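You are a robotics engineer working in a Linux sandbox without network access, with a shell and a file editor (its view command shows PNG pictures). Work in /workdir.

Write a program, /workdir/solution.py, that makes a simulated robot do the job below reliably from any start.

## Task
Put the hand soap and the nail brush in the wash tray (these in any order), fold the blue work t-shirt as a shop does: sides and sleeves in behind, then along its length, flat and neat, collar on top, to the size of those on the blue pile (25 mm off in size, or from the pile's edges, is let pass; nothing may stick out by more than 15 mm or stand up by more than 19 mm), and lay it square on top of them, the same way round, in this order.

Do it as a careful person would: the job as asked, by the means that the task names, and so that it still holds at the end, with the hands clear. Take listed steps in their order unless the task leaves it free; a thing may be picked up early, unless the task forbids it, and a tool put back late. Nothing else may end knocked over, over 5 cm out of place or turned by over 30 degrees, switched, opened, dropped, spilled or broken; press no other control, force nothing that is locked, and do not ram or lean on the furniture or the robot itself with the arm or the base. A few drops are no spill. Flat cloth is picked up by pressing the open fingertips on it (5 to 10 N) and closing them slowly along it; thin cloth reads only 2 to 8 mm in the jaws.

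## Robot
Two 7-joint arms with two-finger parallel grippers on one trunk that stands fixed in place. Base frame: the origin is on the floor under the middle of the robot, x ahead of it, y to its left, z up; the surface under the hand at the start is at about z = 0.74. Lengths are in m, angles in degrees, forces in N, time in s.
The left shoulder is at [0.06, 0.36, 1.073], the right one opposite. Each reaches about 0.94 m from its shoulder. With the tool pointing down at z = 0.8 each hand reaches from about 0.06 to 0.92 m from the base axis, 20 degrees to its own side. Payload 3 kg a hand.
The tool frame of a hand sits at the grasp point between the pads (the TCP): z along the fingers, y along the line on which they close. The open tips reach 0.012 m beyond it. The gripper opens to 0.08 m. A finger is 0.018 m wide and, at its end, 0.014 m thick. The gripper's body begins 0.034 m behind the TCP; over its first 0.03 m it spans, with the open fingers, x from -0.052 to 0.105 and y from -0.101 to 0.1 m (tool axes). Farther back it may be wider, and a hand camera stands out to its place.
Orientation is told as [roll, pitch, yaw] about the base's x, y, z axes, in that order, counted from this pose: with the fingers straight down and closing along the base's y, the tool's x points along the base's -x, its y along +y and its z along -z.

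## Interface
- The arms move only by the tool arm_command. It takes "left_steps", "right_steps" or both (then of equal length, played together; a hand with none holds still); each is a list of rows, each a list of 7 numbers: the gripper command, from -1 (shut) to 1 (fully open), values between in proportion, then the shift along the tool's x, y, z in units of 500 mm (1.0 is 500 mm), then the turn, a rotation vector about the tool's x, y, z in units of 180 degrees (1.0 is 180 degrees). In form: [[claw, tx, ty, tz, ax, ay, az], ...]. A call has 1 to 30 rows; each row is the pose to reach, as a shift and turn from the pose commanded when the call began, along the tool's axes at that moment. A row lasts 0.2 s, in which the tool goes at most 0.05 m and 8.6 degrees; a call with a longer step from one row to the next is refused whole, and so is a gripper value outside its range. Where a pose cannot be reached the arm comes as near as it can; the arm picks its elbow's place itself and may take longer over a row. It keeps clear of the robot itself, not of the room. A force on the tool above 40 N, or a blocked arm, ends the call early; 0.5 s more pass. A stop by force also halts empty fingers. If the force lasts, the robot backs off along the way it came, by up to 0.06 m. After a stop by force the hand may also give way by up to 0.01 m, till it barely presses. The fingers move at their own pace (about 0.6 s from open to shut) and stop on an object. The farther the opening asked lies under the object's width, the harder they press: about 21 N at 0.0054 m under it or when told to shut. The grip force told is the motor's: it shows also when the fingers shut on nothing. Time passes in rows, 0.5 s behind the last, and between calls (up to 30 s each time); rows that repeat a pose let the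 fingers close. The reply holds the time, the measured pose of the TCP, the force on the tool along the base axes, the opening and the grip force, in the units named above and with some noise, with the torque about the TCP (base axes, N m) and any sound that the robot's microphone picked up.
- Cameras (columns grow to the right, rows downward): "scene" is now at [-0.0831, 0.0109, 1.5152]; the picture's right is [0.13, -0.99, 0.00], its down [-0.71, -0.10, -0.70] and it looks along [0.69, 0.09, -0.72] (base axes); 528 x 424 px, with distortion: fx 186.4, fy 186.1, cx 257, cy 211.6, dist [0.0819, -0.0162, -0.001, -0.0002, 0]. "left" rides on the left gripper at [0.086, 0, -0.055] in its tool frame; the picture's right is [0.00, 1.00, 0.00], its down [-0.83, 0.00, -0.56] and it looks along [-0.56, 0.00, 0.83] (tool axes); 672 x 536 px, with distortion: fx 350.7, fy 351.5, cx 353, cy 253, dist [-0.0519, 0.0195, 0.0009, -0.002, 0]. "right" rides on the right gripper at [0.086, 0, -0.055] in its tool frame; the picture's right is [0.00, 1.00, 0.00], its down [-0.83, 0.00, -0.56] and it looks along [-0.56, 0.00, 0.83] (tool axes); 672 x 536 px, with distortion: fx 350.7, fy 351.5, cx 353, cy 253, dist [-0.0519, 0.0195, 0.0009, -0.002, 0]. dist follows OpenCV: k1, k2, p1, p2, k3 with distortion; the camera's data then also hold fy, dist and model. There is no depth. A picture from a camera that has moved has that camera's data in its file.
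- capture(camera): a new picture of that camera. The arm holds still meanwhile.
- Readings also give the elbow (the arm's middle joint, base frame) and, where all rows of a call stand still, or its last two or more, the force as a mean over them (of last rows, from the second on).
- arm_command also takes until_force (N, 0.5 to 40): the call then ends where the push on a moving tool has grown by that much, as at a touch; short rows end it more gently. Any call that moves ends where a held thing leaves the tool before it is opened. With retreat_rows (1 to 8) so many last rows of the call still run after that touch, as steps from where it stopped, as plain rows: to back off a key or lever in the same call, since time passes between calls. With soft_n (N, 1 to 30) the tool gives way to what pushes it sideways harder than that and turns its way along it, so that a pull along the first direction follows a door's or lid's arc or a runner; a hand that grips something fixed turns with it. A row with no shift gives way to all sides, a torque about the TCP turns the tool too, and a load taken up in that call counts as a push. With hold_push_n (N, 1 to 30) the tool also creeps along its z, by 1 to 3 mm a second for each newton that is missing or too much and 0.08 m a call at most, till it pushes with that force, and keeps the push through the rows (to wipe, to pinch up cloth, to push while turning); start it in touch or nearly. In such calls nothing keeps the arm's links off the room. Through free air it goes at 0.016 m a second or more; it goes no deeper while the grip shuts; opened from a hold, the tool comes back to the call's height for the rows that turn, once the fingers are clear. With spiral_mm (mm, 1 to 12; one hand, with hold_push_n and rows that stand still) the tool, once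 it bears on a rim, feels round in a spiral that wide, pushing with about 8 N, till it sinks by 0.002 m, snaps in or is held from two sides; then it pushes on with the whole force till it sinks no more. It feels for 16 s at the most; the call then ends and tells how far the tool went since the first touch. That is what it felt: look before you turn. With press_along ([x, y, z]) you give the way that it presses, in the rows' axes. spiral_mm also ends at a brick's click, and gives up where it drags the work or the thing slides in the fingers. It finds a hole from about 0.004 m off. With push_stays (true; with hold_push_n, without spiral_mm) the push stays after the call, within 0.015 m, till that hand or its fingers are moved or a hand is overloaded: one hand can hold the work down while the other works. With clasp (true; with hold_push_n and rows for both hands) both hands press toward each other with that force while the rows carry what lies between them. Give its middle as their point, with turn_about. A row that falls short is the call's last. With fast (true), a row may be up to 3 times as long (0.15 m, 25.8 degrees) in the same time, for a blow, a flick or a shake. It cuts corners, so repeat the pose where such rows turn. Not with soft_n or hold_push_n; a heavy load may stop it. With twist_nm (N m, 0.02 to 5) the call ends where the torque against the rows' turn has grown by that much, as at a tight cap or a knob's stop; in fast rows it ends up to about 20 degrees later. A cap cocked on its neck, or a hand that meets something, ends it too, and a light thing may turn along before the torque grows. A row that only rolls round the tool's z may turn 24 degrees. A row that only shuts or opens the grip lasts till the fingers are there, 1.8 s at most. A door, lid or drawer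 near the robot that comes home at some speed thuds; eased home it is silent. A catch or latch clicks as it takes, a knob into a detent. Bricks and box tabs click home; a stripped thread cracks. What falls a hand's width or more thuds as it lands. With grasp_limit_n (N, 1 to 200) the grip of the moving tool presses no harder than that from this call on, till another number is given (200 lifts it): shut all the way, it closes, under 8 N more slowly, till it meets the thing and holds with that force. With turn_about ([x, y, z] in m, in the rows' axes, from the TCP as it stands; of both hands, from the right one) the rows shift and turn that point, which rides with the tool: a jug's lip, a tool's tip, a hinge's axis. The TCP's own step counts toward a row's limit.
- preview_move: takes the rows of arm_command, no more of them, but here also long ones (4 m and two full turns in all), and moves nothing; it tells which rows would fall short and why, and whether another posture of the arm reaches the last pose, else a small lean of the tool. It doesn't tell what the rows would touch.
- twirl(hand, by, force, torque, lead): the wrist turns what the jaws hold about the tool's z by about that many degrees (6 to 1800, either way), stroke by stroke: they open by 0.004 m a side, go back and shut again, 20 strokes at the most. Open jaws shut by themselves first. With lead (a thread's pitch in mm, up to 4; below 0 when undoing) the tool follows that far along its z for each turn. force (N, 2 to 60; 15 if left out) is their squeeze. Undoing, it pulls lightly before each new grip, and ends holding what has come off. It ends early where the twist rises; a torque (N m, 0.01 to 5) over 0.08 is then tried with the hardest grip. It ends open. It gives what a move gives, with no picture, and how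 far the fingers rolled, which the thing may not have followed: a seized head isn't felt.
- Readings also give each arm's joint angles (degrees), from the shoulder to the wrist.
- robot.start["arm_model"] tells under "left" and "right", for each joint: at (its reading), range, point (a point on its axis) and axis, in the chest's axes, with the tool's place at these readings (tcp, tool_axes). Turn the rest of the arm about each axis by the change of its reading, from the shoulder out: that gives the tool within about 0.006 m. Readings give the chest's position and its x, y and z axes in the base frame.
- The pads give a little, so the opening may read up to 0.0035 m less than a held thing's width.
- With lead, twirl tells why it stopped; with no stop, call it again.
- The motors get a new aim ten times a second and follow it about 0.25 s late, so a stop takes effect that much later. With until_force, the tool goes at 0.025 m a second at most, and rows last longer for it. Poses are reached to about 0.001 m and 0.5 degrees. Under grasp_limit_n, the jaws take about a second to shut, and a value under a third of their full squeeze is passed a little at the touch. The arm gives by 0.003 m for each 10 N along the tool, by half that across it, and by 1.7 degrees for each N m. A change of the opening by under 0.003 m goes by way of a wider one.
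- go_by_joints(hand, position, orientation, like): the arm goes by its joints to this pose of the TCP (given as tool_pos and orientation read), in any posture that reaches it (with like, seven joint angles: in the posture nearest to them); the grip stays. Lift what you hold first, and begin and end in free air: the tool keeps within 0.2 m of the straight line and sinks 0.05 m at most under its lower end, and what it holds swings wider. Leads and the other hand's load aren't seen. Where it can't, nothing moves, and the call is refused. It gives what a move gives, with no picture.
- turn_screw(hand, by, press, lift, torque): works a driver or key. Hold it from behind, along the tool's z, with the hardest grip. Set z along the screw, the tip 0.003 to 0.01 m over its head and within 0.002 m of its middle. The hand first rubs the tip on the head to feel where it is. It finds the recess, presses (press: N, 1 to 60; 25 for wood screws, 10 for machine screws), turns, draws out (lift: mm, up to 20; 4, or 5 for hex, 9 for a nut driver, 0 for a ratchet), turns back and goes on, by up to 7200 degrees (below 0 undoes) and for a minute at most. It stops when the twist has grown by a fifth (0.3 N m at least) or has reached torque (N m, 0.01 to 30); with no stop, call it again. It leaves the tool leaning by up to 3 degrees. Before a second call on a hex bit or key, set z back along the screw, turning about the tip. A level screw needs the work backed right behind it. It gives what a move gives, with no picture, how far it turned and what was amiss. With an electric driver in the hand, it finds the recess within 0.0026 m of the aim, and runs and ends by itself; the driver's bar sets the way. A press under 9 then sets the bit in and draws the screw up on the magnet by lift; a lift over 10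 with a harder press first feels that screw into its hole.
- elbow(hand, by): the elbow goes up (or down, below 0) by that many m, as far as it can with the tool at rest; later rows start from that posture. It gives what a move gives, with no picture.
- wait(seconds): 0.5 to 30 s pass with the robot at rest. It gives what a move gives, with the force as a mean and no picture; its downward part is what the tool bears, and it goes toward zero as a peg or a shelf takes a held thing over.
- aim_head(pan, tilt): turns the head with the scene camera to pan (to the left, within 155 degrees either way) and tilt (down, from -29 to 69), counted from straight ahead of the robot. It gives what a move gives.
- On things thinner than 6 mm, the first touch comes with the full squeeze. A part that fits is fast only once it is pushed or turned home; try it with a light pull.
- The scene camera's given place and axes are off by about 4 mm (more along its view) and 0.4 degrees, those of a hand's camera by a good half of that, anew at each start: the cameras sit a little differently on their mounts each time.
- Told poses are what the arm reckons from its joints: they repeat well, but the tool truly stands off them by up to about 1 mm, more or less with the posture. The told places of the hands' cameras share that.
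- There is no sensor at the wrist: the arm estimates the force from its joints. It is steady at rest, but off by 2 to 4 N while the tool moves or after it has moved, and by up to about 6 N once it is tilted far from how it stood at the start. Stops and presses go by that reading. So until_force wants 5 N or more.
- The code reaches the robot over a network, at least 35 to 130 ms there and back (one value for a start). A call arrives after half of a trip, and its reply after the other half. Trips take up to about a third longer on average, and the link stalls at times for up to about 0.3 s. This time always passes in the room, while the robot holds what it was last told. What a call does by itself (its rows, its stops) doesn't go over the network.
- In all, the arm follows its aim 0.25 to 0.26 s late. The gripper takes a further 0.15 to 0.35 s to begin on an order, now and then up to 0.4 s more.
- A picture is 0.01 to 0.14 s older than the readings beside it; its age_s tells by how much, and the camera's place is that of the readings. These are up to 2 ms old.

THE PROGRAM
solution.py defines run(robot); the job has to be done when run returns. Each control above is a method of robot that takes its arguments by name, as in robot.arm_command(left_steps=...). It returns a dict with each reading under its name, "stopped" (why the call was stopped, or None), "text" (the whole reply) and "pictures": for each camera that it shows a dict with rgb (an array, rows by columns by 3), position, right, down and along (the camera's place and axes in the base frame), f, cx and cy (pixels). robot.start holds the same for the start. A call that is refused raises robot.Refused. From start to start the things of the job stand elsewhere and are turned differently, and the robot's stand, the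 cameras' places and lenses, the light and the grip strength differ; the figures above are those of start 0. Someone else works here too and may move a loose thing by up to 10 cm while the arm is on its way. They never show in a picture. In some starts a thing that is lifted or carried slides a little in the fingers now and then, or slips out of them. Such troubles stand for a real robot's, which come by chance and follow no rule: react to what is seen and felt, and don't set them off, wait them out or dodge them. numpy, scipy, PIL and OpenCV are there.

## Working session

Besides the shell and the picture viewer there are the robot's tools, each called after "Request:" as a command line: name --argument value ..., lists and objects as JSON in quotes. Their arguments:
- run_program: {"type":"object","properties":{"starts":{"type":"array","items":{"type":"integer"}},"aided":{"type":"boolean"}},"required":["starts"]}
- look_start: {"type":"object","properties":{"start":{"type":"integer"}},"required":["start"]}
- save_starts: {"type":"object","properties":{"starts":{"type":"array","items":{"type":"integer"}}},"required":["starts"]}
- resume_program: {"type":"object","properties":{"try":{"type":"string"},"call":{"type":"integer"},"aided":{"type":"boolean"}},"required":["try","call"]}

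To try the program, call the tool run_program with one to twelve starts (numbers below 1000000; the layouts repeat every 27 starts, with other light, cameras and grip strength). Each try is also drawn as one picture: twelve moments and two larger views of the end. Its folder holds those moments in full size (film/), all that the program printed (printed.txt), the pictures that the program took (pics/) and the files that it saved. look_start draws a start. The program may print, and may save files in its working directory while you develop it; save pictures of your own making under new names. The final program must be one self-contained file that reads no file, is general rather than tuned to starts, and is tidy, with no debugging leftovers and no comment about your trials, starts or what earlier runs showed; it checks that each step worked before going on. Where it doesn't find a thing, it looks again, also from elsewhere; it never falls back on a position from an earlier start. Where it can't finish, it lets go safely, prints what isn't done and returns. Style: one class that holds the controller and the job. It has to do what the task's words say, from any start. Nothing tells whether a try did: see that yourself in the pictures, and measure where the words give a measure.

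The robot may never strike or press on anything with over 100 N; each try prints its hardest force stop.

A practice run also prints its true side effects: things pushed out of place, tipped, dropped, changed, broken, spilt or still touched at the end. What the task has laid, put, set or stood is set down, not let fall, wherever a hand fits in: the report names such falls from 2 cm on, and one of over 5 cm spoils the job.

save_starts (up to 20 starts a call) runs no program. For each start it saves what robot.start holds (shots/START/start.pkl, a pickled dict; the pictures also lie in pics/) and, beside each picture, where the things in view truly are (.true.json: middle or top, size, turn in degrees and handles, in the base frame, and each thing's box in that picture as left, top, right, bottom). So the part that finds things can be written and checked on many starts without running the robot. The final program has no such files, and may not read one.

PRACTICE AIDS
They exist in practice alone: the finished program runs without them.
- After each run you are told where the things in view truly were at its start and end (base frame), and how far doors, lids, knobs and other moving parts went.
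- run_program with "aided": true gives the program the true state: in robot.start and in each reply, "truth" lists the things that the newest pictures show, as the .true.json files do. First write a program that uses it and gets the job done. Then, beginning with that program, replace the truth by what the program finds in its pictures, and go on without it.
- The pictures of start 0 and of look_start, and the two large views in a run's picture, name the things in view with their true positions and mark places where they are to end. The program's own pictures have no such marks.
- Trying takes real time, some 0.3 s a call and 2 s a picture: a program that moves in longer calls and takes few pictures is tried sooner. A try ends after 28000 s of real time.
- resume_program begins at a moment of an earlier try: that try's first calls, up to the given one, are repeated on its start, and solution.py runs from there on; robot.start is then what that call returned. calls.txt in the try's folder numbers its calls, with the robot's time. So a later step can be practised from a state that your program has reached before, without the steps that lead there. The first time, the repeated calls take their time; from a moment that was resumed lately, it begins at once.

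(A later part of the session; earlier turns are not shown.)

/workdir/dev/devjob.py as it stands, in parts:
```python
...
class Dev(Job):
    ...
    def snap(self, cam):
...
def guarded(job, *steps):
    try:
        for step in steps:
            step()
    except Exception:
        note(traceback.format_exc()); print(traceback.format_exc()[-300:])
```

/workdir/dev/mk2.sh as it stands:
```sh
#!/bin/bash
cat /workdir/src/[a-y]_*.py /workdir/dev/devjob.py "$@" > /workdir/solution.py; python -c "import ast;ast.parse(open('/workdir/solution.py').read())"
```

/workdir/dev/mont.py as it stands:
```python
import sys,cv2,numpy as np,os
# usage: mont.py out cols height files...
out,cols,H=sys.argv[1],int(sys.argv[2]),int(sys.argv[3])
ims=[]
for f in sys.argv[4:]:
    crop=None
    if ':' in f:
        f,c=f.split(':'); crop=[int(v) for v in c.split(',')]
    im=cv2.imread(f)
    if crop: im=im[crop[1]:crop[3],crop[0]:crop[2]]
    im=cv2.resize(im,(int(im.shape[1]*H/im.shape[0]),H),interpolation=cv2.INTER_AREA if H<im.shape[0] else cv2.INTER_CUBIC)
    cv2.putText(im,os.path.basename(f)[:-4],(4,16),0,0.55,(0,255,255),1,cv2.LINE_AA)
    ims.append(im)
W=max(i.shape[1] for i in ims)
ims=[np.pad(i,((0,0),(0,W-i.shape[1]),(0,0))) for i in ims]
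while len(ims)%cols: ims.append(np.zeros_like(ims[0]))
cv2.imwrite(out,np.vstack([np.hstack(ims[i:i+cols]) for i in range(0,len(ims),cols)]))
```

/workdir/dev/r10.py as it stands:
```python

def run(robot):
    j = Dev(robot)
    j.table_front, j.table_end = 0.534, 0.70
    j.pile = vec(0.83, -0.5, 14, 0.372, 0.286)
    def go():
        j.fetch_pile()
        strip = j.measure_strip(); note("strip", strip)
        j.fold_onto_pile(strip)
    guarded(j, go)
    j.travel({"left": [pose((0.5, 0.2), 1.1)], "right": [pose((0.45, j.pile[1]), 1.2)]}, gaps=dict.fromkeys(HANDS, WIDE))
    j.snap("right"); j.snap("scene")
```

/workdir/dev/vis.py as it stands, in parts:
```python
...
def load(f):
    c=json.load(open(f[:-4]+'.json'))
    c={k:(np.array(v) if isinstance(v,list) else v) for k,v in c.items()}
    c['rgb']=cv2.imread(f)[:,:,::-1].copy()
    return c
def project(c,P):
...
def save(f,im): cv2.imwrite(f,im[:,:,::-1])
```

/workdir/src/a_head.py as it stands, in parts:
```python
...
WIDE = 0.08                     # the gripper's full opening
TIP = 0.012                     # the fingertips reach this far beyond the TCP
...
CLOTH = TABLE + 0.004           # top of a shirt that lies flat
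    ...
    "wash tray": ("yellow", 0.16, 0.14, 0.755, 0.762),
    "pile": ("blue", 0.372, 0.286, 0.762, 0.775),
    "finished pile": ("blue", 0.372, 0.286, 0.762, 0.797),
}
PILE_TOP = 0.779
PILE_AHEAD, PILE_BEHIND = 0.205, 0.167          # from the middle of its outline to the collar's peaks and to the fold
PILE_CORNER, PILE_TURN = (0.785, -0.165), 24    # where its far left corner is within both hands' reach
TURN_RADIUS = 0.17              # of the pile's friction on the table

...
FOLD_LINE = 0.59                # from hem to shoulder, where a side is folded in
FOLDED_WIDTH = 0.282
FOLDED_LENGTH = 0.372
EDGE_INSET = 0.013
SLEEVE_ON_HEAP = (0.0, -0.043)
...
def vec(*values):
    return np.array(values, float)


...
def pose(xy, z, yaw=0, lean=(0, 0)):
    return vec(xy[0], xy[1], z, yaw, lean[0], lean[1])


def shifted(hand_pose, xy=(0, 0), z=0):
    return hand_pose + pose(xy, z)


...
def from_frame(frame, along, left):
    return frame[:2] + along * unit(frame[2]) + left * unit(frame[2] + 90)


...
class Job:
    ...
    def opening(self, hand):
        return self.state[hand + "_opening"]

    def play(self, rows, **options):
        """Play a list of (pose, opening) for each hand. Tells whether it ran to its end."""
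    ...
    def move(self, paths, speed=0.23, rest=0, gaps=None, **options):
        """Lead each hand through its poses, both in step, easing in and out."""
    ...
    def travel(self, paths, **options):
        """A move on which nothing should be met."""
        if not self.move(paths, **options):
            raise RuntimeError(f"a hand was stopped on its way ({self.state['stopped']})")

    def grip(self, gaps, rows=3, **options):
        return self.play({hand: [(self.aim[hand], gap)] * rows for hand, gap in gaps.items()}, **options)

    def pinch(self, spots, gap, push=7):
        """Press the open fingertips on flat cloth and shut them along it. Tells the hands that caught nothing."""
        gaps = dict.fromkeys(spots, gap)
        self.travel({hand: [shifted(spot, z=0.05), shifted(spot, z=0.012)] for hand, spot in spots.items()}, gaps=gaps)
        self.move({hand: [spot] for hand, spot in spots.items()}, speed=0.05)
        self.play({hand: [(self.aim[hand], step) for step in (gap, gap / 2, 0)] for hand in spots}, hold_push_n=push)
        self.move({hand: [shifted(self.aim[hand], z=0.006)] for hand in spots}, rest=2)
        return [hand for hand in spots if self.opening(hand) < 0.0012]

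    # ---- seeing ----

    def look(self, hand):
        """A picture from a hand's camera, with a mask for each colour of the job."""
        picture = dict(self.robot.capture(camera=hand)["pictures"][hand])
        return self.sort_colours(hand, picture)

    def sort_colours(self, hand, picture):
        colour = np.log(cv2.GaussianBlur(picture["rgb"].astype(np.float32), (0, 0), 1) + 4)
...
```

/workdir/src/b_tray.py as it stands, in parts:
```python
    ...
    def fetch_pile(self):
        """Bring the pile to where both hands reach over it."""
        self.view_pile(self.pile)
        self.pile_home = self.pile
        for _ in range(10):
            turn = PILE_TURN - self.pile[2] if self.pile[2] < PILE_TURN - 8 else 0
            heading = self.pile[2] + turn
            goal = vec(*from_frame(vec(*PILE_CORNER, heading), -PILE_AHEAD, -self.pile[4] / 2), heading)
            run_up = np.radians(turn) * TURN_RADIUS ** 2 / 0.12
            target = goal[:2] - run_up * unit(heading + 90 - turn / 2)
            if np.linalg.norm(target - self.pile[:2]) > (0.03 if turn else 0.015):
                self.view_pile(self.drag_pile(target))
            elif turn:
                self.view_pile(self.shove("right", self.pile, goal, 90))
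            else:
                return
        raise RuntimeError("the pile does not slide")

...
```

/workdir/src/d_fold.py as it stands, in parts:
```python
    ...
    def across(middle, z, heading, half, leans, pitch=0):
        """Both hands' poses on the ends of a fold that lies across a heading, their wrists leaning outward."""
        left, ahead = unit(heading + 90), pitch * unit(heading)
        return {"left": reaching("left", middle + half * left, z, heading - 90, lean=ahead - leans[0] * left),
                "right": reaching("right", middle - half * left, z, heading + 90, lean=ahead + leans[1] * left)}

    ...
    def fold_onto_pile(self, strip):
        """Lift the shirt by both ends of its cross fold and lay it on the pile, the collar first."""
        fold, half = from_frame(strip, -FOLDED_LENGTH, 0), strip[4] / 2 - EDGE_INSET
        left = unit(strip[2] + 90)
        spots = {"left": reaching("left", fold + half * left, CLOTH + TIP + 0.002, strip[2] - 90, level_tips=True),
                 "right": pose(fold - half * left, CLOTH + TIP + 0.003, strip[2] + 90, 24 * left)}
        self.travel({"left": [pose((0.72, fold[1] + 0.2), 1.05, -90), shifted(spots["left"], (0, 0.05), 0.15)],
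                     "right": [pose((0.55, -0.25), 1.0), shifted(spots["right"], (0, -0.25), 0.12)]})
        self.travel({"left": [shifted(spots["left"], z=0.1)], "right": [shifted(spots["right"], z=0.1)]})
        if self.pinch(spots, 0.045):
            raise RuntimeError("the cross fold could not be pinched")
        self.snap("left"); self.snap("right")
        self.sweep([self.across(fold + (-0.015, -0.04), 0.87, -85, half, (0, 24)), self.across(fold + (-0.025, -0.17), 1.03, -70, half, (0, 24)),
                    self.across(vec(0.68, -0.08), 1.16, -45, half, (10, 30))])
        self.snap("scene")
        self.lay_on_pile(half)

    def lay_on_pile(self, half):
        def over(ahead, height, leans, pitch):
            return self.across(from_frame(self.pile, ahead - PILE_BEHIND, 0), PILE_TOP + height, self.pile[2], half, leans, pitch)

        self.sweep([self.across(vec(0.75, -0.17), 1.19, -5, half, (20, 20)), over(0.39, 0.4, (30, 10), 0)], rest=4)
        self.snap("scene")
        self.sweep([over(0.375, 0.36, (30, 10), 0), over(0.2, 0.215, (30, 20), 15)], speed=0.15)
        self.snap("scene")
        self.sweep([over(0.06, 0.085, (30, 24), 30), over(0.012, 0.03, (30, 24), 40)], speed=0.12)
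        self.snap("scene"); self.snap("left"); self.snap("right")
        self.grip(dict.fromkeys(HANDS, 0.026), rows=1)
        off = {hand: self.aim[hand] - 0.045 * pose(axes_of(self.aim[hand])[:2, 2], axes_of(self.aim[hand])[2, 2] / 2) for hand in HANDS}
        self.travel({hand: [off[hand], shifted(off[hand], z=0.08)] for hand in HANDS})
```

View /workdir/tmp/a.png

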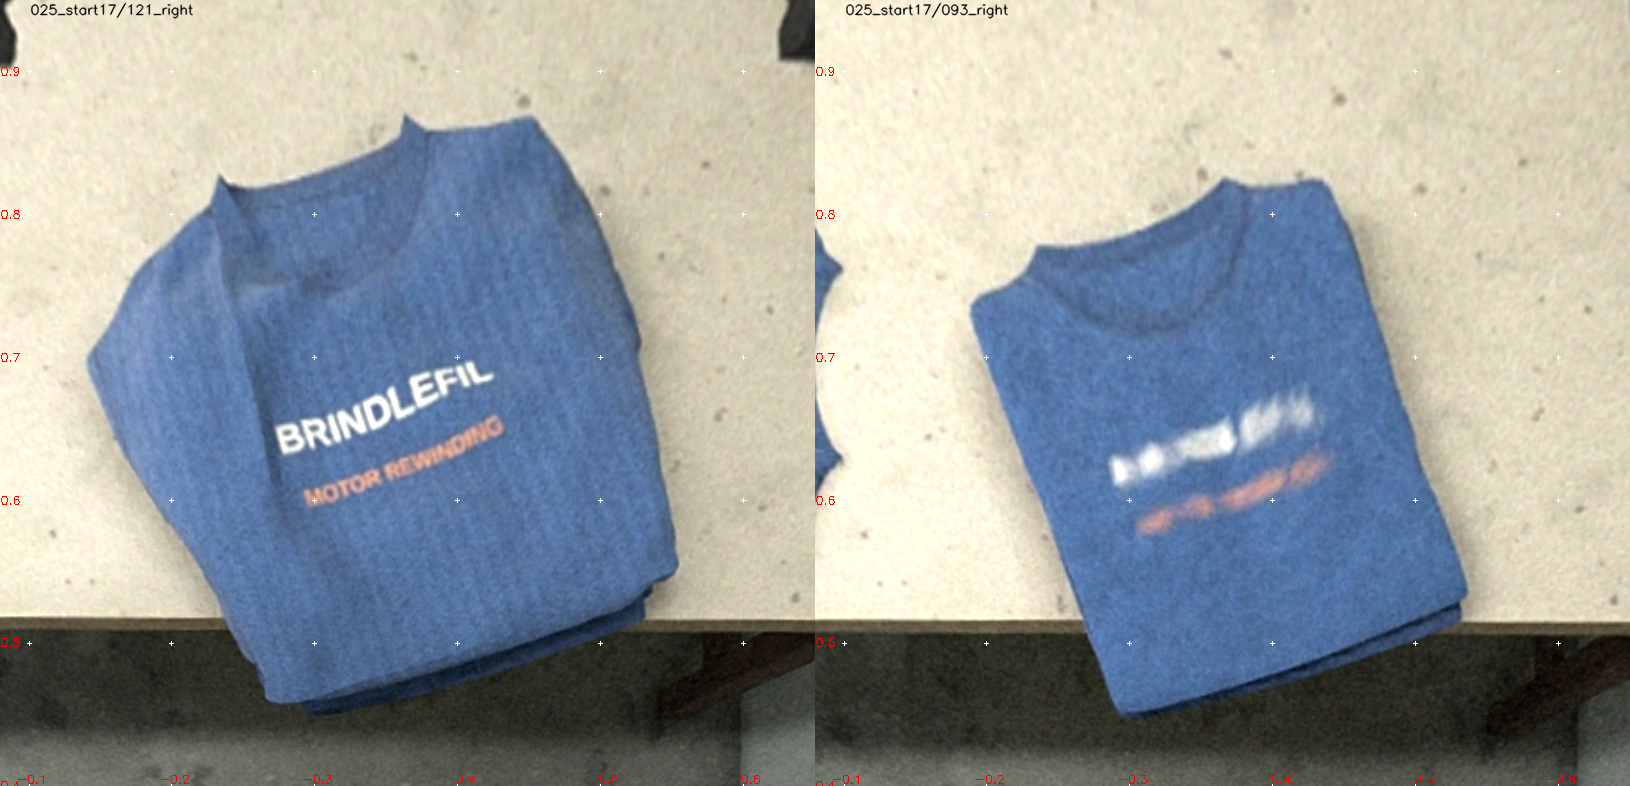

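View /workdir/tmp/b.png

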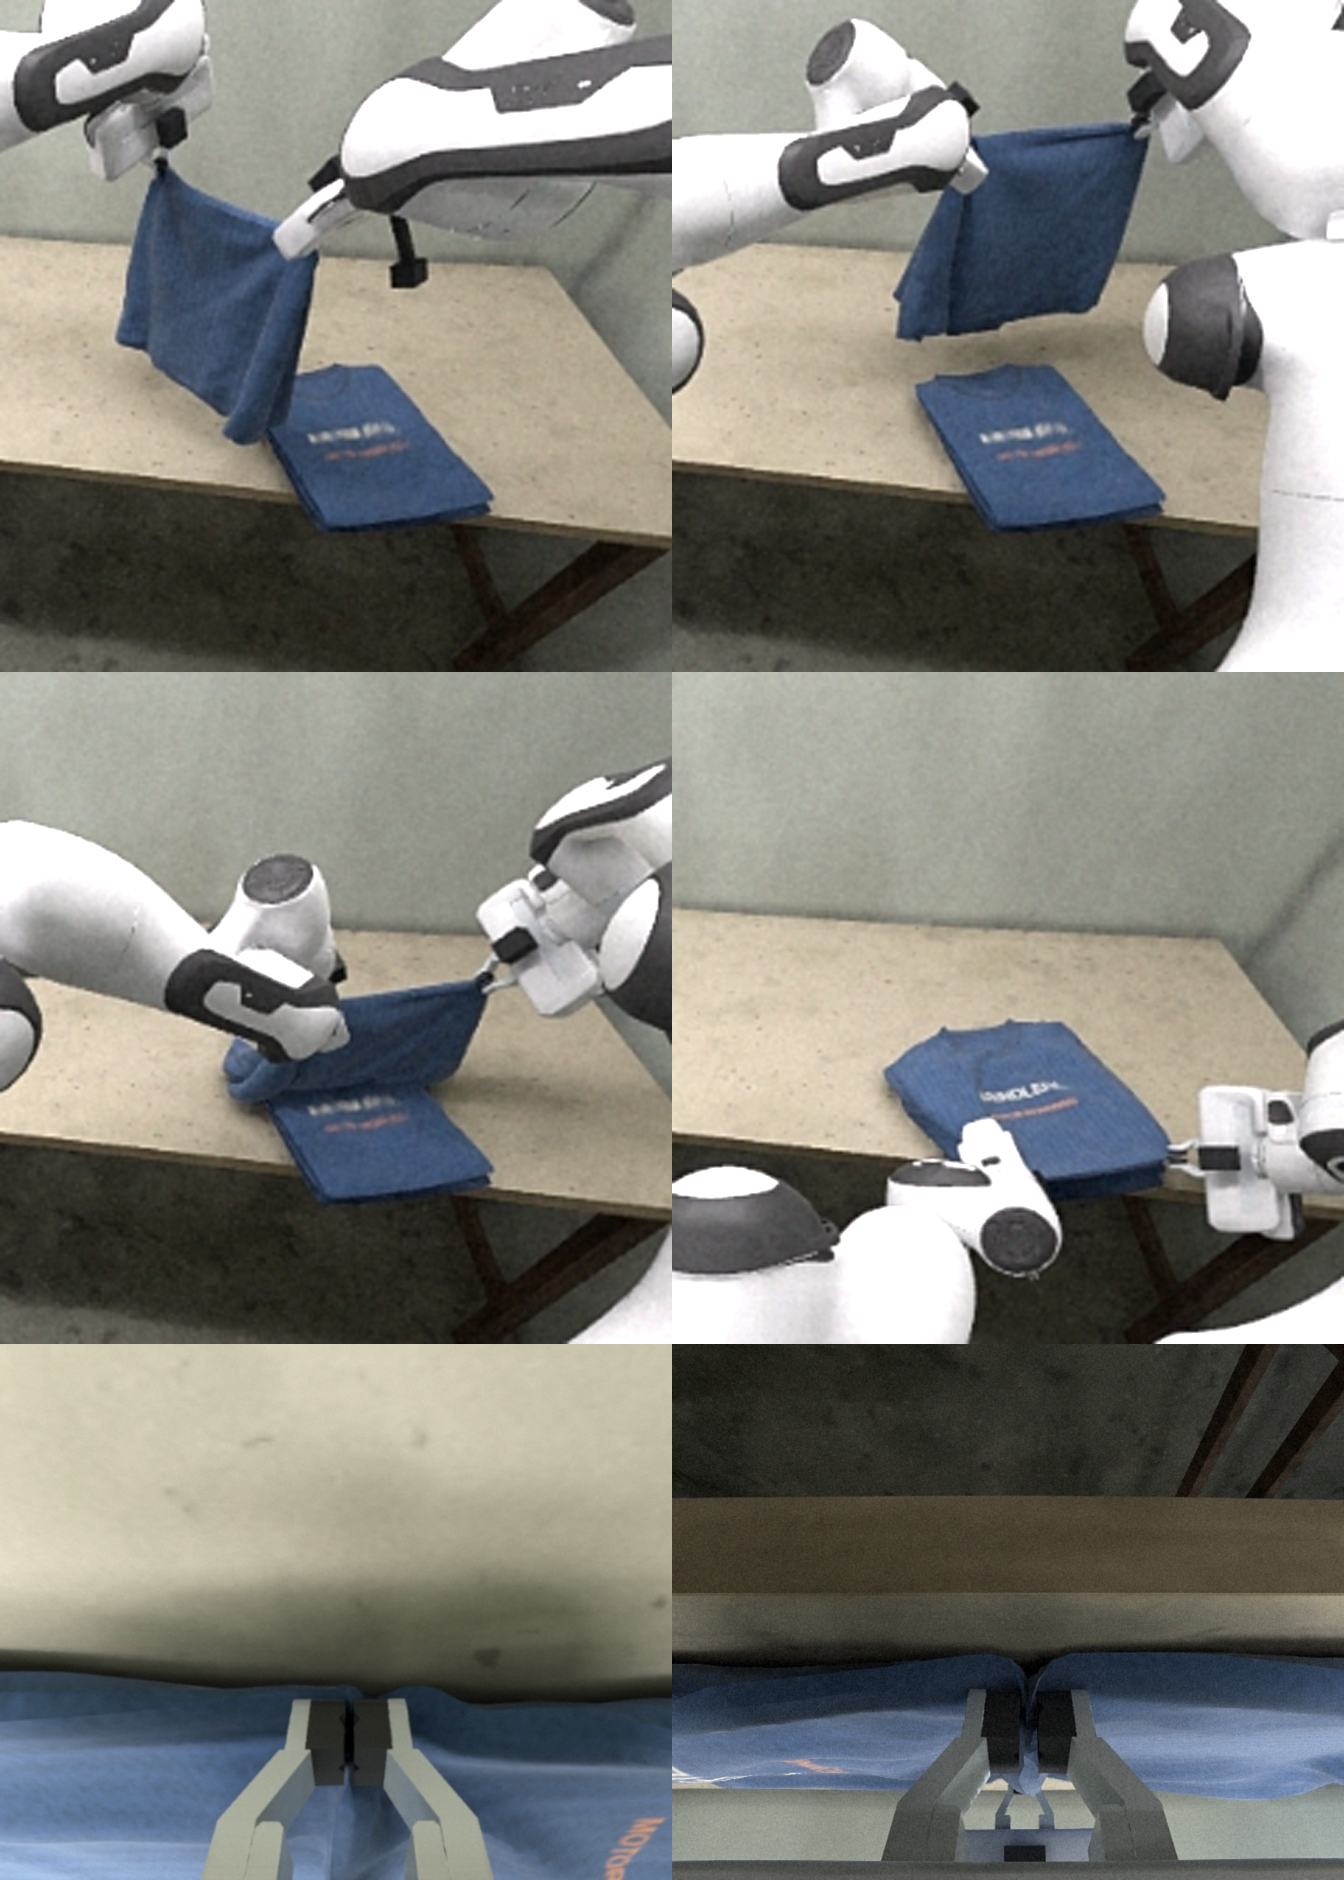

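```bash
cd /workdir; ls -l --time-style=full-iso runs/025_start17 runs/024_start5 | cut -c30-
cat > dev/r11.py <<'EOF'

def run(robot):
    j = Dev(robot)
    def spots(y, inset, z=0.0):
        return {"left": pose((0.868 - inset, y + 0.30), CLOTH + TIP + z, -180), "right": pose((0.565 + inset, y), CLOTH + TIP + z, 0)}
    def trial(name, S, push, steps, first=WIDE):
        j.travel({h: [shifted(s, z=0.05), shifted(s, z=0.012)] for h, s in S.items()}, gaps=dict.fromkeys(S, first))
        j.move({h: [shifted(s, z=0.001 - push * 0.00035)] for h, s in S.items()}, speed=0.05, rest=2)
        F = [j.state[h + "_force"][2] for h in S]
        base = {h: shifted(s, z=0.001 - push * 0.00035) for h, s in S.items()}
        j.aim.update(base)
        j.play({h: [(shifted(base[h], z=0.0002 * (k % 2)), g) for k, g in enumerate(list(np.linspace(first, 0, steps + 1)[1:]) + [0] * 4)] for h in S})
        o1 = [j.opening(h) for h in S]
        j.move({h: [shifted(s, z=0.03)] for h, s in S.items()}, rest=1)
        print(name, F, o1, [j.opening(h) for h in S])
        j.snap("left"); j.snap("right")
        j.move({h: [base[h]] for h in S}, speed=0.1)
        j.aim.update(base)
        j.grip(dict.fromkeys(S, WIDE), rows=1)
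    def go():
        S = spots(0.15, 0.05)
        j.travel({"left": [pose((0.72, 0.5), 1.05, -90), shifted(S["left"], z=0.1)], "right": [pose((0.55, -0.1), 1.0), shifted(S["right"], z=0.1)]})
        trial("7 fast", S, 7, 1)
        j.travel({h: [shifted(j.aim[h], z=0.04)] for h in S})
        trial("7 slow", spots(0.07, 0.05), 7, 16)
        j.travel({h: [shifted(j.aim[h], z=0.04)] for h in S})
        trial("20 slow", spots(0.15, 0.05), 20, 16)
    guarded(j, go)
EOF
dev/mk2.sh dev/r11.py
```

```text
25 1970-01-01 00:00:00.000000000 +0000 calls.txt
96 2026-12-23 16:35:44.223389756 +0000 film
53 1970-01-01 00:00:00.000000000 +0000 film.png
89 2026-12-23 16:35:35.697883097 +0000 log.txt
96 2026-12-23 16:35:07.500333607 +0000 pics
 4 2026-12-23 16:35:35.697883097 +0000 printed.txt
60 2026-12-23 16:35:06.863148895 +0000 solution.py



048 1970-01-01 00:00:00.000000000 +0000 calls.txt
096 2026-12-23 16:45:30.303411177 +0000 film
495 1970-01-01 00:00:00.000000000 +0000 film.png
734 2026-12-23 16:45:00.387410084 +0000 log.txt
096 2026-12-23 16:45:00.382934979 +0000 pics
  0 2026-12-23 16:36:13.865821882 +0000 printed.txt
593 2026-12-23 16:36:13.295297296 +0000 solution.py
```

Request:
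resume_program --try "013_start17" --call 61 --aided true

```text
start 17: the program ran to its end; ended at 226 s after 27 calls; force stops 0; side effects: wash tray was pushed out of place; shop tee is still touched; picture: runs/026_start17/film.png
truly, at the start (base frame, m): hand soap middle [0.587, -0.104, 0.752], turned -91.0 degrees; wash tray top [0.695, 0.33, 0.744], turned -90.0 degrees; nail brush middle [0.609, -0.202, 0.753], turned -60.0 degrees; blue work t-shirt middle [0.768, -0.025, 0.764], its own corners (two of the hem, then the upper outer ends) [[0.737, 0.15, 0.75], [0.764, 0.064, 0.741], [0.823, 0.102, 0.741], [0.798, 0.021, 0.784]], the middle of its top edge [0.762, 0.011, 0.776], 22% lying open; wash tray middle [0.695, 0.33, 0.751], turned -90.0 degrees
truly, at the end (base frame, m): hand soap middle [0.722, 0.639, 0.756], turned -90.0 degrees; wash tray top [0.694, 0.642, 0.744], turned -90.0 degrees; nail brush middle [0.655, 0.639, 0.757], turned -90.0 degrees; blue work t-shirt middle [0.712, 0.265, 0.748], its own corners (two of the hem, then the upper outer ends) [[0.872, 0.586, 0.742], [0.603, 0.57, 0.742], [0.735, 0.098, 0.741], [0.669, 0.138, 0.754]], the middle of its top edge [0.714, -0.007, 0.742], 50% lying open; wash tray middle [0.694, 0.642, 0.751], turned -90.0 degrees
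7 fast [4.9, 4.6] [0.0081, 0.0074] [0.0079, 0.007]
7 slow [2.4, 5.4] [0.0083, 0.0074] [0.0079, 0.0072]
20 slow [7.1, 11.6] [0.0085, 0.0085] [0.0083, 0.0083]
```

```bash
cd /workdir; cut -c1-200 runs/026_start17/log.txt | grep -v "  q " | head -50; python dev/mont.py tmp/a.png 2 430 runs/026_start17/pics/*_{left,right}.png; ls runs/026_start17/pics/*.png
```

```text
#1 t=167.2 r=12 guarded>go  
      l [0.817 0.448 0.854] [-180.   -0.    0.] op 0.0799 F [-1.4, -0.9, -0.1] 
      r [0.615 0.151 0.857] [0. 0. 0.] op 0.0797 F [2.5, -1.0, -1.5] 
#2 t=169.4 r=36 go>trial  
      l [0.818 0.45  0.768] [-180.    0.   -0.] op 0.0799 F [-0.9, -0.4, -0.5] 
      r [0.616 0.151 0.769] [0. 0. 0.] op 0.0797 F [0.1, -0.9, 1.0] 
#3 t=171.0 r=59 go>trial  
      l [0.819 0.45  0.758] [-180.    0.   -0.] op 0.0799 F [-0.8, 0.6, 4.9] 
      r [0.616 0.151 0.757] [0. 0. 0.] op 0.0797 F [-0.8, -0.7, 4.6] 
#4 t=177.4 r=188 go>trial  
      l [0.819 0.45  0.758] [-180.    0.    0.] op 0.0081 F [-1.0, -1.1, 5.3] 
      r [0.616 0.152 0.758] [0. 0. 1.] op 0.0074 F [2.1, 0.9, 3.5]  OFF [0.001 0.002 0.004 0.101 0.299 0.501]
#5 t=178.7 r=211 go>trial  
      l [0.817 0.451 0.782] [-180.   -0.   -0.] op 0.0079 F [-1.5, -1.3, -1.3]  OFF [-0.001  0.001 -0.004 -0.1   -0.1   -0.1  ]
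      r [0.615 0.15  0.783] [ 0. -0. -1.] op 0.007 F [2.5, 0.6, -0.5] 
#6 pic left {'own_corners': [[0.863, 0.568, 0.742], [0.599, 0.586, 0.742], [0.742, 0.103, 0.741], [0.669, 0.125, 0.758]], 'neck': [0.722, -0.018, 0.742], 'top_z': 0.801}
#7 pic right {'own_corners': [[0.863, 0.568, 0.742], [0.599, 0.586, 0.742], [0.742, 0.103, 0.741], [0.669, 0.125, 0.758]], 'neck': [0.722, -0.018, 0.742], 'top_z': 0.801}
#8 t=180.1 r=235 go>trial  
      l [0.819 0.45  0.758] [-180.    0.   -0.] op 0.0079 F [-1.9, -2.3, 3.5]  OFF [ 0.001 -0.     0.004 -0.1    0.1   -0.   ]
      r [0.615 0.15  0.758] [-0.  0.  0.] op 0.007 F [2.3, 0.7, 5.6] 
#9 t=182.7 r=278 trial>grip  
      l [0.819 0.449 0.759] [-180.    0.    0.] op 0.0797 F [0.2, -0.2, 0.1]  OFF [ 0.001 -0.001  0.005 -0.1    0.     0.   ]
      r [0.615 0.151 0.759] [-0.  0.  0.] op 0.0799 F [-0.1, -1.0, -0.8]  OFF [ 0.     0.001  0.005 -0.399  0.202  0.299]
#10 t=184.4 r=296 guarded>go  
      l [0.818 0.45  0.795] [-180.    0.    0.] op 0.0799 F [-0.4, -0.3, -0.5]  OFF [-0.     0.    -0.004  0.     0.     0.   ]
      r [0.615 0.15  0.794] [-0.  0.  0.] op 0.0799 F [-0.4, -0.7, 0.2]  OFF [-0.    -0.001 -0.005  0.     0.     0.   ]
#11 t=186.2 r=303 go>trial  
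      l [0.818 0.369 0.768] [-180.   -0.    0.] op 0.0799 F [0.7, -0.6, 0.1] 
      r [0.615 0.07  0.769] [ 0. -0. -0.] op 0.0799 F [0.5, -1.5, 2.2] 
#12 t=187.8 r=320 go>trial  
      l [0.819 0.369 0.757] [-180.    0.   -0.] op 0.0799 F [-0.3, 0.0, 2.4] 
      r [0.616 0.071 0.757] [ 0. -0. -0.] op 0.0799 F [-0.2, -1.4, 5.4] 
#13 t=200.1 r=567 go>trial  
      l [0.819 0.369 0.757] [-180.   -0.   -0.] op 0.0083 F [-0.9, -1.5, 4.0] 
      r [0.615 0.07  0.757] [ 0. -0.  0.] op 0.0074 F [0.5, 1.4, 3.8] 
#14 t=201.3 r=586 go>trial  
      l [0.818 0.37  0.784] [-180.   -0.    0.] op 0.0079 F [-0.4, -1.7, -1.2] 
      r [0.615 0.07  0.783] [0. 0. 0.] op 0.0072 F [0.9, 0.2, -1.3] 
#15 pic left {'own_corners': [[0.868, 0.579, 0.742], [0.599, 0.586, 0.742], [0.734, 0.099, 0.741], [0.67, 0.131, 0.76]], 'neck': [0.705, 0.001, 0.742], 'top_z': 0.807}
#16 pic right {'own_corners': [[0.868, 0.579, 0.742], [0.599, 0.586, 0.742], [0.734, 0.099, 0.741], [0.67, 0.131, 0.76]], 'neck': [0.705, 0.001, 0.742], 'top_z': 0.808}
#17 t=202.9 r=623 go>trial  
      l [0.818 0.371 0.757] [-180.    0.    0.] op 0.0079 F [-2.8, -0.4, 6.9] 
      r [0.616 0.07  0.757] [-0. -0.  0.] op 0.0072 F [0.2, -1.3, 7.3] 
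#18 t=205.6 r=667 trial>grip  
      l [0.818 0.37  0.759] [-180.    0.    0.] op 0.0799 F [-1.0, -0.3, 0.8]  OFF [0.    0.001 0.004 0.2   0.199 0.201]
      r [0.616 0.07  0.758] [-0. -0.  0.] op 0.0799 F [1.7, -1.6, 0.5] 
#19 t=206.6 r=682 guarded>go  
      l [0.818 0.371 0.791] [-180.   -0.    0.] op 0.0799 F [1.3, 0.7, -2.4]  OFF [-0.001  0.    -0.008 -0.001 -0.5   -0.102]
      r [0.616 0.07  0.795] [-0. -0. -0.] op 0.0799 F [-1.0, -1.0, 2.6] 
#20 t=208.3 r=690 go>trial  
runs/026_start17/pics/091_left.png
runs/026_start17/pics/092_right.png
runs/026_start17/pics/102_left.png
runs/026_start17/pics/103_right.png
runs/026_start17/pics/112_left.png
runs/026_start17/pics/113_right.png
```

View /workdir/tmp/a.png

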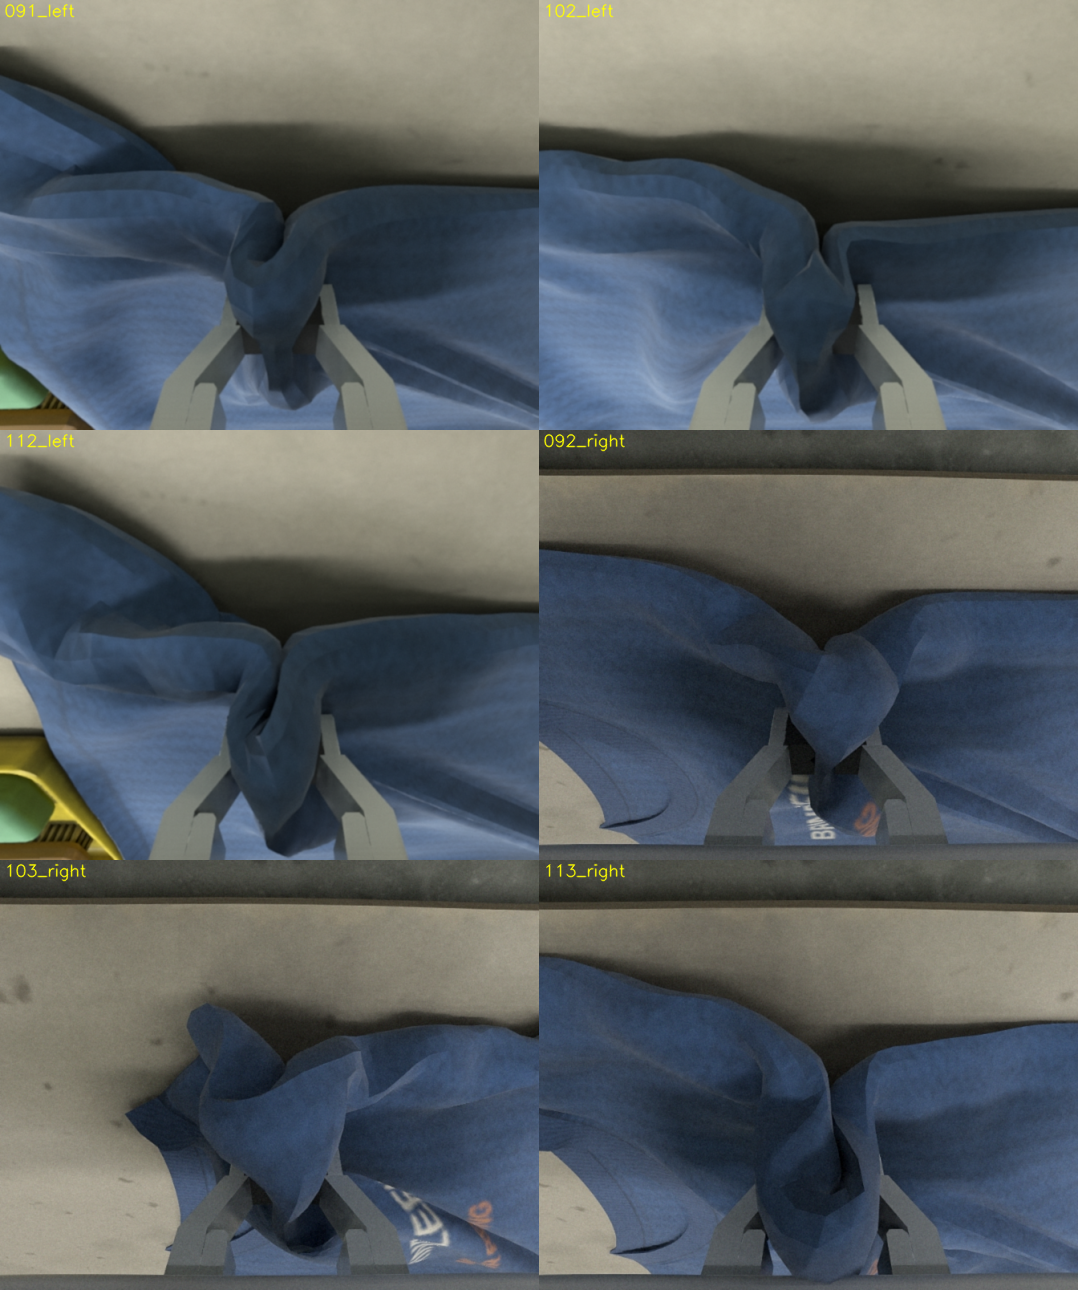

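```bash
cd /workdir
python - <<'EOF'
import json,glob
for s in (0,1,3,5,8,17,25):
    for f in sorted(glob.glob(f'shots/{s}/**/*.true.json',recursive=True)):
        t=json.load(open(f)); t=t['things'] if isinstance(t,dict) else t
        p=[x for x in t if 'folded' in x['name']]
        if p:
            print(s,[{k:v for k,v in x.items() if k not in('name','box')} for x in p]); break
f=sorted(glob.glob('shots/0/**/*scene.true.json',recursive=True))[0]
print(open(f).read()[:2500].replace('\n','').replace('  ',''))
EOF
```

```text
0 [{'centre': [0.803, -0.542, 0.769], 'size': [0.286, 0.372, 0.02], 'yaw': -97.0, 'tilt': 0, 'foot_top_z': [0.76, 0.779]}, {'centre': [0.807, -0.555, 0.749], 'size': [0.286, 0.372, 0.02], 'yaw': -99.0, 'tilt': 0, 'foot_top_z': [0.736, 0.762]}]
1 [{'centre': [0.821, -0.409, 0.769], 'size': [0.286, 0.372, 0.02], 'yaw': -90.0, 'tilt': 0, 'foot_top_z': [0.76, 0.779]}, {'centre': [0.827, -0.418, 0.749], 'size': [0.286, 0.372, 0.02], 'yaw': -93.0, 'tilt': 0, 'foot_top_z': [0.736, 0.762]}]
8 [{'centre': [0.776, -0.525, 0.769], 'size': [0.286, 0.372, 0.02], 'yaw': -78.0, 'tilt': 0, 'foot_top_z': [0.76, 0.779]}, {'centre': [0.781, -0.526, 0.749], 'size': [0.286, 0.372, 0.02], 'yaw': -81.0, 'tilt': 0, 'foot_top_z': [0.736, 0.762]}]
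{"time_s": 0.0, "things": [{"name": "hand soap", "centre": [0.604, -0.107, 0.752], "size": [0.075, 0.046, 0.024], "yaw": -89.0, "tilt": 0, "foot_top_z": [0.74, 0.764], "box": [290, 218, 305, 228]}, {"name": "wash tray", "top": [0.695, 0.33, 0.744], "size": [0.134, 0.154], "yaw": -90.0}, {"name": "nail brush", "centre": [0.621, -0.206, 0.753], "size": [0.084, 0.032, 0.026], "yaw": -115.0, "tilt": 0, "foot_top_z": [0.74, 0.766], "box": [308, 216, 325, 228]}, {"name": "blue work t-shirt", "centre": [0.768, -0.025, 0.764], "corners": [[0.797, -0.212, 0.749], [0.835, 0.141, 0.783], [0.605, 0.129, 0.742], [0.745, -0.239, 0.753]], "top_z": 0.812, "own_corners": [[0.737, 0.151, 0.75], [0.764, 0.064, 0.741], [0.823, 0.102, 0.741], [0.798, 0.022, 0.784]], "lies_open": 0.22, "neck": [0.762, 0.011, 0.776], "box": [250, 184, 321, 219]}, {"name": "wash tray", "centre": [0.695, 0.33, 0.751], "size": [0.14, 0.16, 0.022], "yaw": -90.0, "tilt": 0, "foot_top_z": [0.74, 0.762], "box": [207, 193, 237, 215]}, {"name": "folded blue t-shirt", "centre": [0.803, -0.542, 0.769], "size": [0.286, 0.372, 0.02], "yaw": -97.0, "tilt": 0, "foot_top_z": [0.76, 0.779], "box": [348, 183, 414, 231]}, {"name": "folded blue t-shirt", "centre": [0.807, -0.555, 0.749], "size": [0.286, 0.372, 0.02], "yaw": -99.0, "tilt": 0, "foot_top_z": [0.736, 0.762], "box": [349, 199, 413, 235]}]}
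```

```bash
cd /workdir; cat dev/vis.py | head -60; ls runs/025_start17/pics | head; grep -n "true pile" runs/023_start2/log.txt | head -3; ls runs/023_start2/pics/*right.png
```

```text
import json,cv2,numpy as np,sys
def load(f):
    c=json.load(open(f[:-4]+'.json'))
    c={k:(np.array(v) if isinstance(v,list) else v) for k,v in c.items()}
    c['rgb']=cv2.imread(f)[:,:,::-1].copy()
    return c
def project(c,P):
    d=np.asarray(P,float)-c['position']
    z=d@c['along']; x=d@c['right']/z; y=d@c['down']/z
    k1,k2,p1,p2,k3=c['dist']; r=x*x+y*y
    rr=np.minimum(r,4)
    g=1+k1*rr+k2*rr*rr+k3*rr**3
    u=c['f']*(x*g+2*p1*x*y+p2*(r+2*x*x))+c['cx']; v=c['fy']*(y*g+p1*(r+2*y*y)+2*p2*x*y)+c['cy']
    bad=(z<0.01)|(r>4)
    return np.stack([np.where(bad,-1e4,u),np.where(bad,-1e4,v)],-1)
def ray(c,uv):
    K=np.array([[c['f'],0,c['cx']],[0,c['fy'],c['cy']],[0,0,1]])
    n=cv2.undistortPoints(np.array(uv,float).reshape(-1,1,2),K,np.array(c['dist'],float)).reshape(-1,2)
    return n[:,:1]*c['right']+n[:,1:]*c['down']+c['along']
def onz(c,uv,z):
    d=ray(c,uv); return c['position']+d*((z-c['position'][2])/d[:,2])[:,None]
def ortho(c,z=0.745,x=(0.4,1.3),y=(-0.8,0.6),res=0.002,grid=True,gain=1.0):
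    X,Y=np.meshgrid(np.arange(x[1],x[0],-res),np.arange(y[1],y[0],-res),indexing='ij')
    uv=project(c,np.stack([X,Y,np.full_like(X,z)],-1)).astype(np.float32)
    im=cv2.remap(c['rgb'],uv[...,0],uv[...,1],cv2.INTER_CUBIC)
    im=np.clip(im*float(gain),0,255).astype(np.uint8)
    if grid:
        for gx in np.arange(np.ceil(x[0]*10)/10,x[1],0.1):
            for gy in np.arange(np.ceil(y[0]*10)/10,y[1],0.1):
                cv2.drawMarker(im,(int(round((y[1]-gy)/res)),int(round((x[1]-gx)/res))),(255,255,255),cv2.MARKER_CROSS,5)
            cv2.putText(im,f'{gx:.1f}',(0,int((x[1]-gx)/res)+4),0,0.4,(255,0,0))
        for gy in np.arange(np.ceil(y[0]*10)/10,y[1],0.1):
            cv2.putText(im,f'{gy:.1f}',(int((y[1]-gy)/res)-12,im.shape[0]-3),0,0.4,(255,0,0))
    return im
def save(f,im): cv2.imwrite(f,im[:,:,::-1])
085_right.json
085_right.png
093_right.json
093_right.png
095_left.json
095_left.png
096_right.json
096_right.png
106_left.json
106_left.png
runs/023_start2/pics/000_right.png
runs/023_start2/pics/004_right.png
runs/023_start2/pics/012_right.png
runs/023_start2/pics/020_right.png
runs/023_start2/pics/028_right.png
runs/023_start2/pics/036_right.png
runs/023_start2/pics/044_right.png
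runs/023_start2/pics/052_right.png
```

```bash
cd /workdir; cat > dev/pv.py <<'EOF'
# pv.py out z cols  file:x,y,heading ...   top view in the pile's frame with the true rectangle
import sys; sys.path.insert(0,'/workdir/dev')
from vis import *
def pv(f,x,y,h,z,res=0.0009):
    c=load(f); g=1.35*150/np.percentile(c['rgb'].max(2),75)
    A,L=np.meshgrid(np.arange(0.26,-0.26,-res),np.arange(0.22,-0.22,-res),indexing='ij'); a=np.radians(h)
    P=np.stack([x+A*np.cos(a)-L*np.sin(a),y+A*np.sin(a)+L*np.cos(a),np.full_like(A,z)],-1)
    uv=project(c,P).astype(np.float32)
    im=np.clip(cv2.remap(c['rgb'],uv[...,0],uv[...,1],cv2.INTER_CUBIC)*g,0,255).astype(np.uint8)
    px=lambda a,l:(int(round((0.22-l)/res)),int(round((0.26-a)/res)))
    cv2.rectangle(im,px(0.186,0.143),px(-0.186,-0.143),(255,0,0),1)
    for a in np.arange(-0.2,0.21,0.05):
        for l in np.arange(-0.2,0.21,0.05): cv2.drawMarker(im,px(a,l),(255,255,255),cv2.MARKER_CROSS,4)
    cv2.putText(im,f.replace('runs/','').replace('/pics','')[:-4],(5,14),0,0.45,(0,0,0),1,cv2.LINE_AA)
    return im
if __name__=='__main__':
    ims=[pv(s.split(':')[0],*map(float,s.split(':')[1].split(',')),float(sys.argv[2])) for s in sys.argv[4:]]; cols=int(sys.argv[3])
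    while len(ims)%cols: ims.append(np.zeros_like(ims[0]))
    save(sys.argv[1],np.vstack([np.hstack(ims[i:i+cols]) for i in range(0,len(ims),cols)]))
EOF
grep -A2 "pic right" runs/023_start2/log.txt | grep -v "^#" | head -12;  grep -A2 "pic right" runs/023_start4/log.txt | grep -v "^#" | head -6
python dev/pv.py tmp/a.png 0.779 3 runs/025_start17/pics/093_right.png:0.662,-0.358,20 runs/025_start17/pics/096_right.png:0.662,-0.358,20 runs/023_start2/pics/004_right.png:0.833,-0.465,-7
```

```text
   spot pile [ 0.814 -0.465 -7.125  0.347  0.283]
--
   spot pile [ 0.71  -0.452 -6.34   0.348  0.28 ]
--
   spot pile [ 0.759 -0.456 -1.878  0.347  0.28 ]
--
   spot pile [ 0.651 -0.449 -2.936  0.346  0.28 ]
--
   spot pile [ 0.757 -0.448  0.     0.347  0.277]
--
   spot pile [ 0.647 -0.448  0.     0.347  0.277]
--
   spot pile [ 0.779 -0.542 -4.086  0.348  0.279]
--
   spot pile [ 0.673 -0.535 -4.764  0.35   0.281]
--
   spot pile [ 0.773 -0.542  0.     0.347  0.277]
--
```

View /workdir/tmp/a.png

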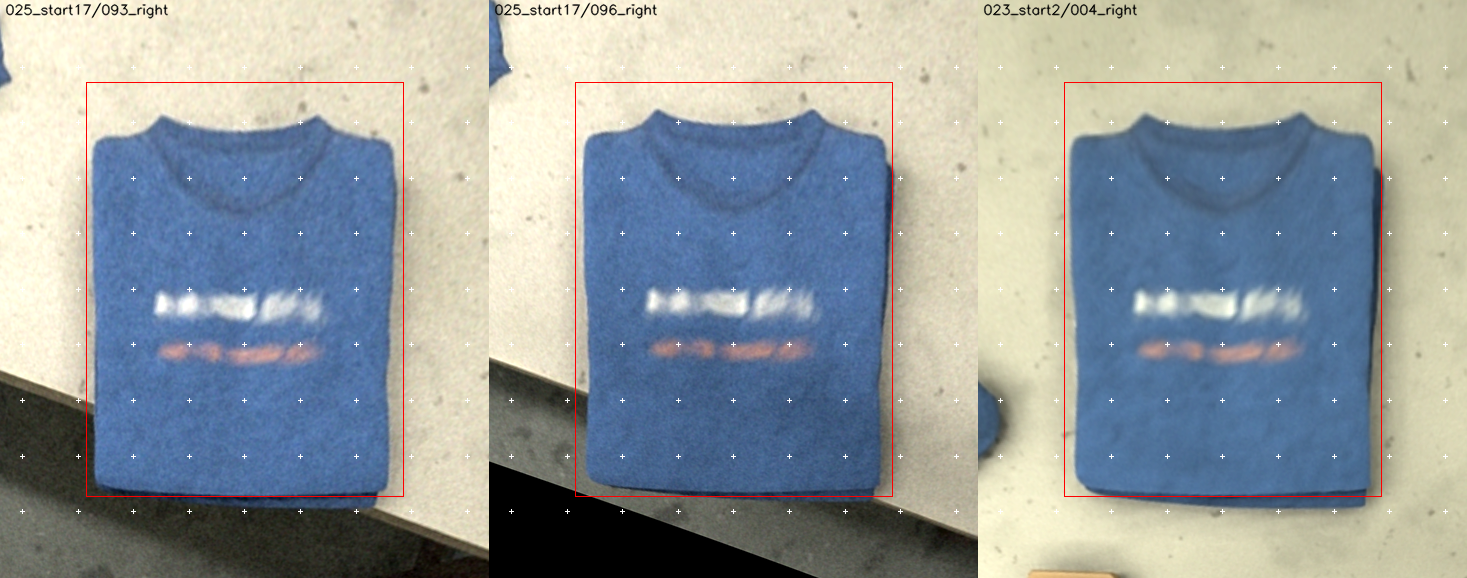

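```bash
cd /workdir
python - <<'EOF'
s=open('src/a_head.py').read()
s=s.replace('"pile": ("blue", 0.372, 0.286,','"pile": ("blue", 0.35, 0.278,').replace('"finished pile": ("blue", 0.372, 0.286,','"finished pile": ("blue", 0.35, 0.278,')
a=s.index("PILE_AHEAD, PILE_BEHIND"); b=s.index("TURN_RADIUS =")
s=s[:a]+"""PILE_AHEAD, PILE_BEHIND = 0.177, 0.166          # from the middle of its outline to the collar's peaks and to the fold
LEFT_REACH, PILE_TURN = (0.765, -0.21), 24      # the pile is brought to where the left hand gets over its collar
"""+s[b:]
s=s.replace("FOLDED_WIDTH = 0.282\nFOLDED_LENGTH = 0.372\nEDGE_INSET = 0.013","FOLDED_WIDTH = 0.27\nFOLDED_LENGTH = 0.357\nEDGE_INSET = 0.052")
a=s.index("    def pinch("); b=s.index("    # ---- seeing")
s=s[:a]+'''    def pinch(self, spots, gap=WIDE):
        """Press the open fingertips on flat cloth and shut them along it."""
        self.travel({hand: [shifted(spot, z=0.05), shifted(spot, z=0.016)] for hand, spot in spots.items()}, gaps=dict.fromkeys(spots, gap))
        self.move({hand: [spot] for hand, spot in spots.items()}, speed=0.06)
        self.aim.update(spots)
        self.grip(dict.fromkeys(spots, 0), rows=1)
        self.aim.update(spots)

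'''+s[b:]
open('src/a_head.py','w').write(s)
s=open('src/b_tray.py').read()
s=s.replace("from_frame(vec(*PILE_CORNER, heading), -PILE_AHEAD, -self.pile[4] / 2)","from_frame(vec(*LEFT_REACH, heading), -PILE_AHEAD, EDGE_INSET - FOLDED_WIDTH / 2)")
open('src/b_tray.py','w').write(s)
s=open('src/d_fold.py').read()
s=s.replace('CLOTH + TIP + 0.002, strip[2] - 90','TABLE + 0.0145, strip[2] - 90').replace('CLOTH + TIP + 0.003, strip[2] + 90','TABLE + 0.0165, strip[2] + 90')
s=s.replace('''        if self.pinch(spots, 0.045):
            raise RuntimeError("the cross fold could not be pinched")
''','''        self.pinch(spots)
''')
s=s.replace("self.across(vec(0.68, -0.08), 1.16, -45","self.across(vec(0.68, -0.08), 1.15, -45")
s=s.replace("self.across(vec(0.75, -0.17), 1.19, -5, half, (20, 20)), over(0.39, 0.4, (30, 10), 0)], rest=4","self.across(vec(0.73, -0.19), 1.16, -5, half, (20, 24)), over(0.365, 0.37, (30, 15), 0)], rest=3")
s=s.replace("over(0.375, 0.36, (30, 10), 0), over(0.2, 0.215, (30, 20), 15)","over(0.355, 0.335, (30, 15), 0), over(0.19, 0.2, (30, 20), 15)")
s=s.replace("over(0.06, 0.085, (30, 24), 30), over(0.012, 0.03, (30, 24), 40)","over(0.07, 0.075, (30, 24), 30), over(0.02, 0.03, (30, 24), 45)")
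open('src/d_fold.py','w').write(s)
EOF
dev/mk2.sh dev/r10.py
```

```text
(no output)
```

Request:
resume_program --try "013_start17" --call 61 --aided true

```text
start 17: the program ran to its end; ended at 206 s after 23 calls; force stops 0; side effects: shop pile was pushed out of place; wash tray was pushed out of place; picture: runs/027_start17/film.png
truly, at the start (base frame, m): hand soap middle [0.587, -0.104, 0.752], turned -91.0 degrees; wash tray top [0.695, 0.33, 0.744], turned -90.0 degrees; nail brush middle [0.609, -0.202, 0.753], turned -60.0 degrees; blue work t-shirt middle [0.768, -0.025, 0.764], its own corners (two of the hem, then the upper outer ends) [[0.737, 0.15, 0.75], [0.764, 0.064, 0.741], [0.823, 0.102, 0.741], [0.798, 0.021, 0.784]], the middle of its top edge [0.762, 0.011, 0.776], 22% lying open; wash tray middle [0.695, 0.33, 0.751], turned -90.0 degrees
truly, at the end (base frame, m): hand soap middle [0.722, 0.639, 0.756], turned -90.0 degrees; wash tray top [0.694, 0.642, 0.744], turned -90.0 degrees; nail brush middle [0.655, 0.639, 0.757], turned -90.0 degrees; blue work t-shirt middle [0.714, 0.254, 0.747], its own corners (two of the hem, then the upper outer ends) [[0.86, 0.601, 0.742], [0.597, 0.602, 0.742], [0.749, 0.078, 0.741], [0.675, 0.095, 0.755]], the middle of its top edge [0.731, -0.051, 0.742], 58% lying open
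])
                ^^^^^^^^^^^^^^^^^^^^^^^^^^^^^^^^^^^^^^^^^^^^^^^^^^^^^^^^^^
  File "solution.py", line 671, in sweep
    self.holding()
    ~~~~~~~~~~~~^^
  File "solution.py", line 564, in holding
    raise RuntimeError("the shirt slipped from a hand")
RuntimeError: the shirt slipped from a hand
```

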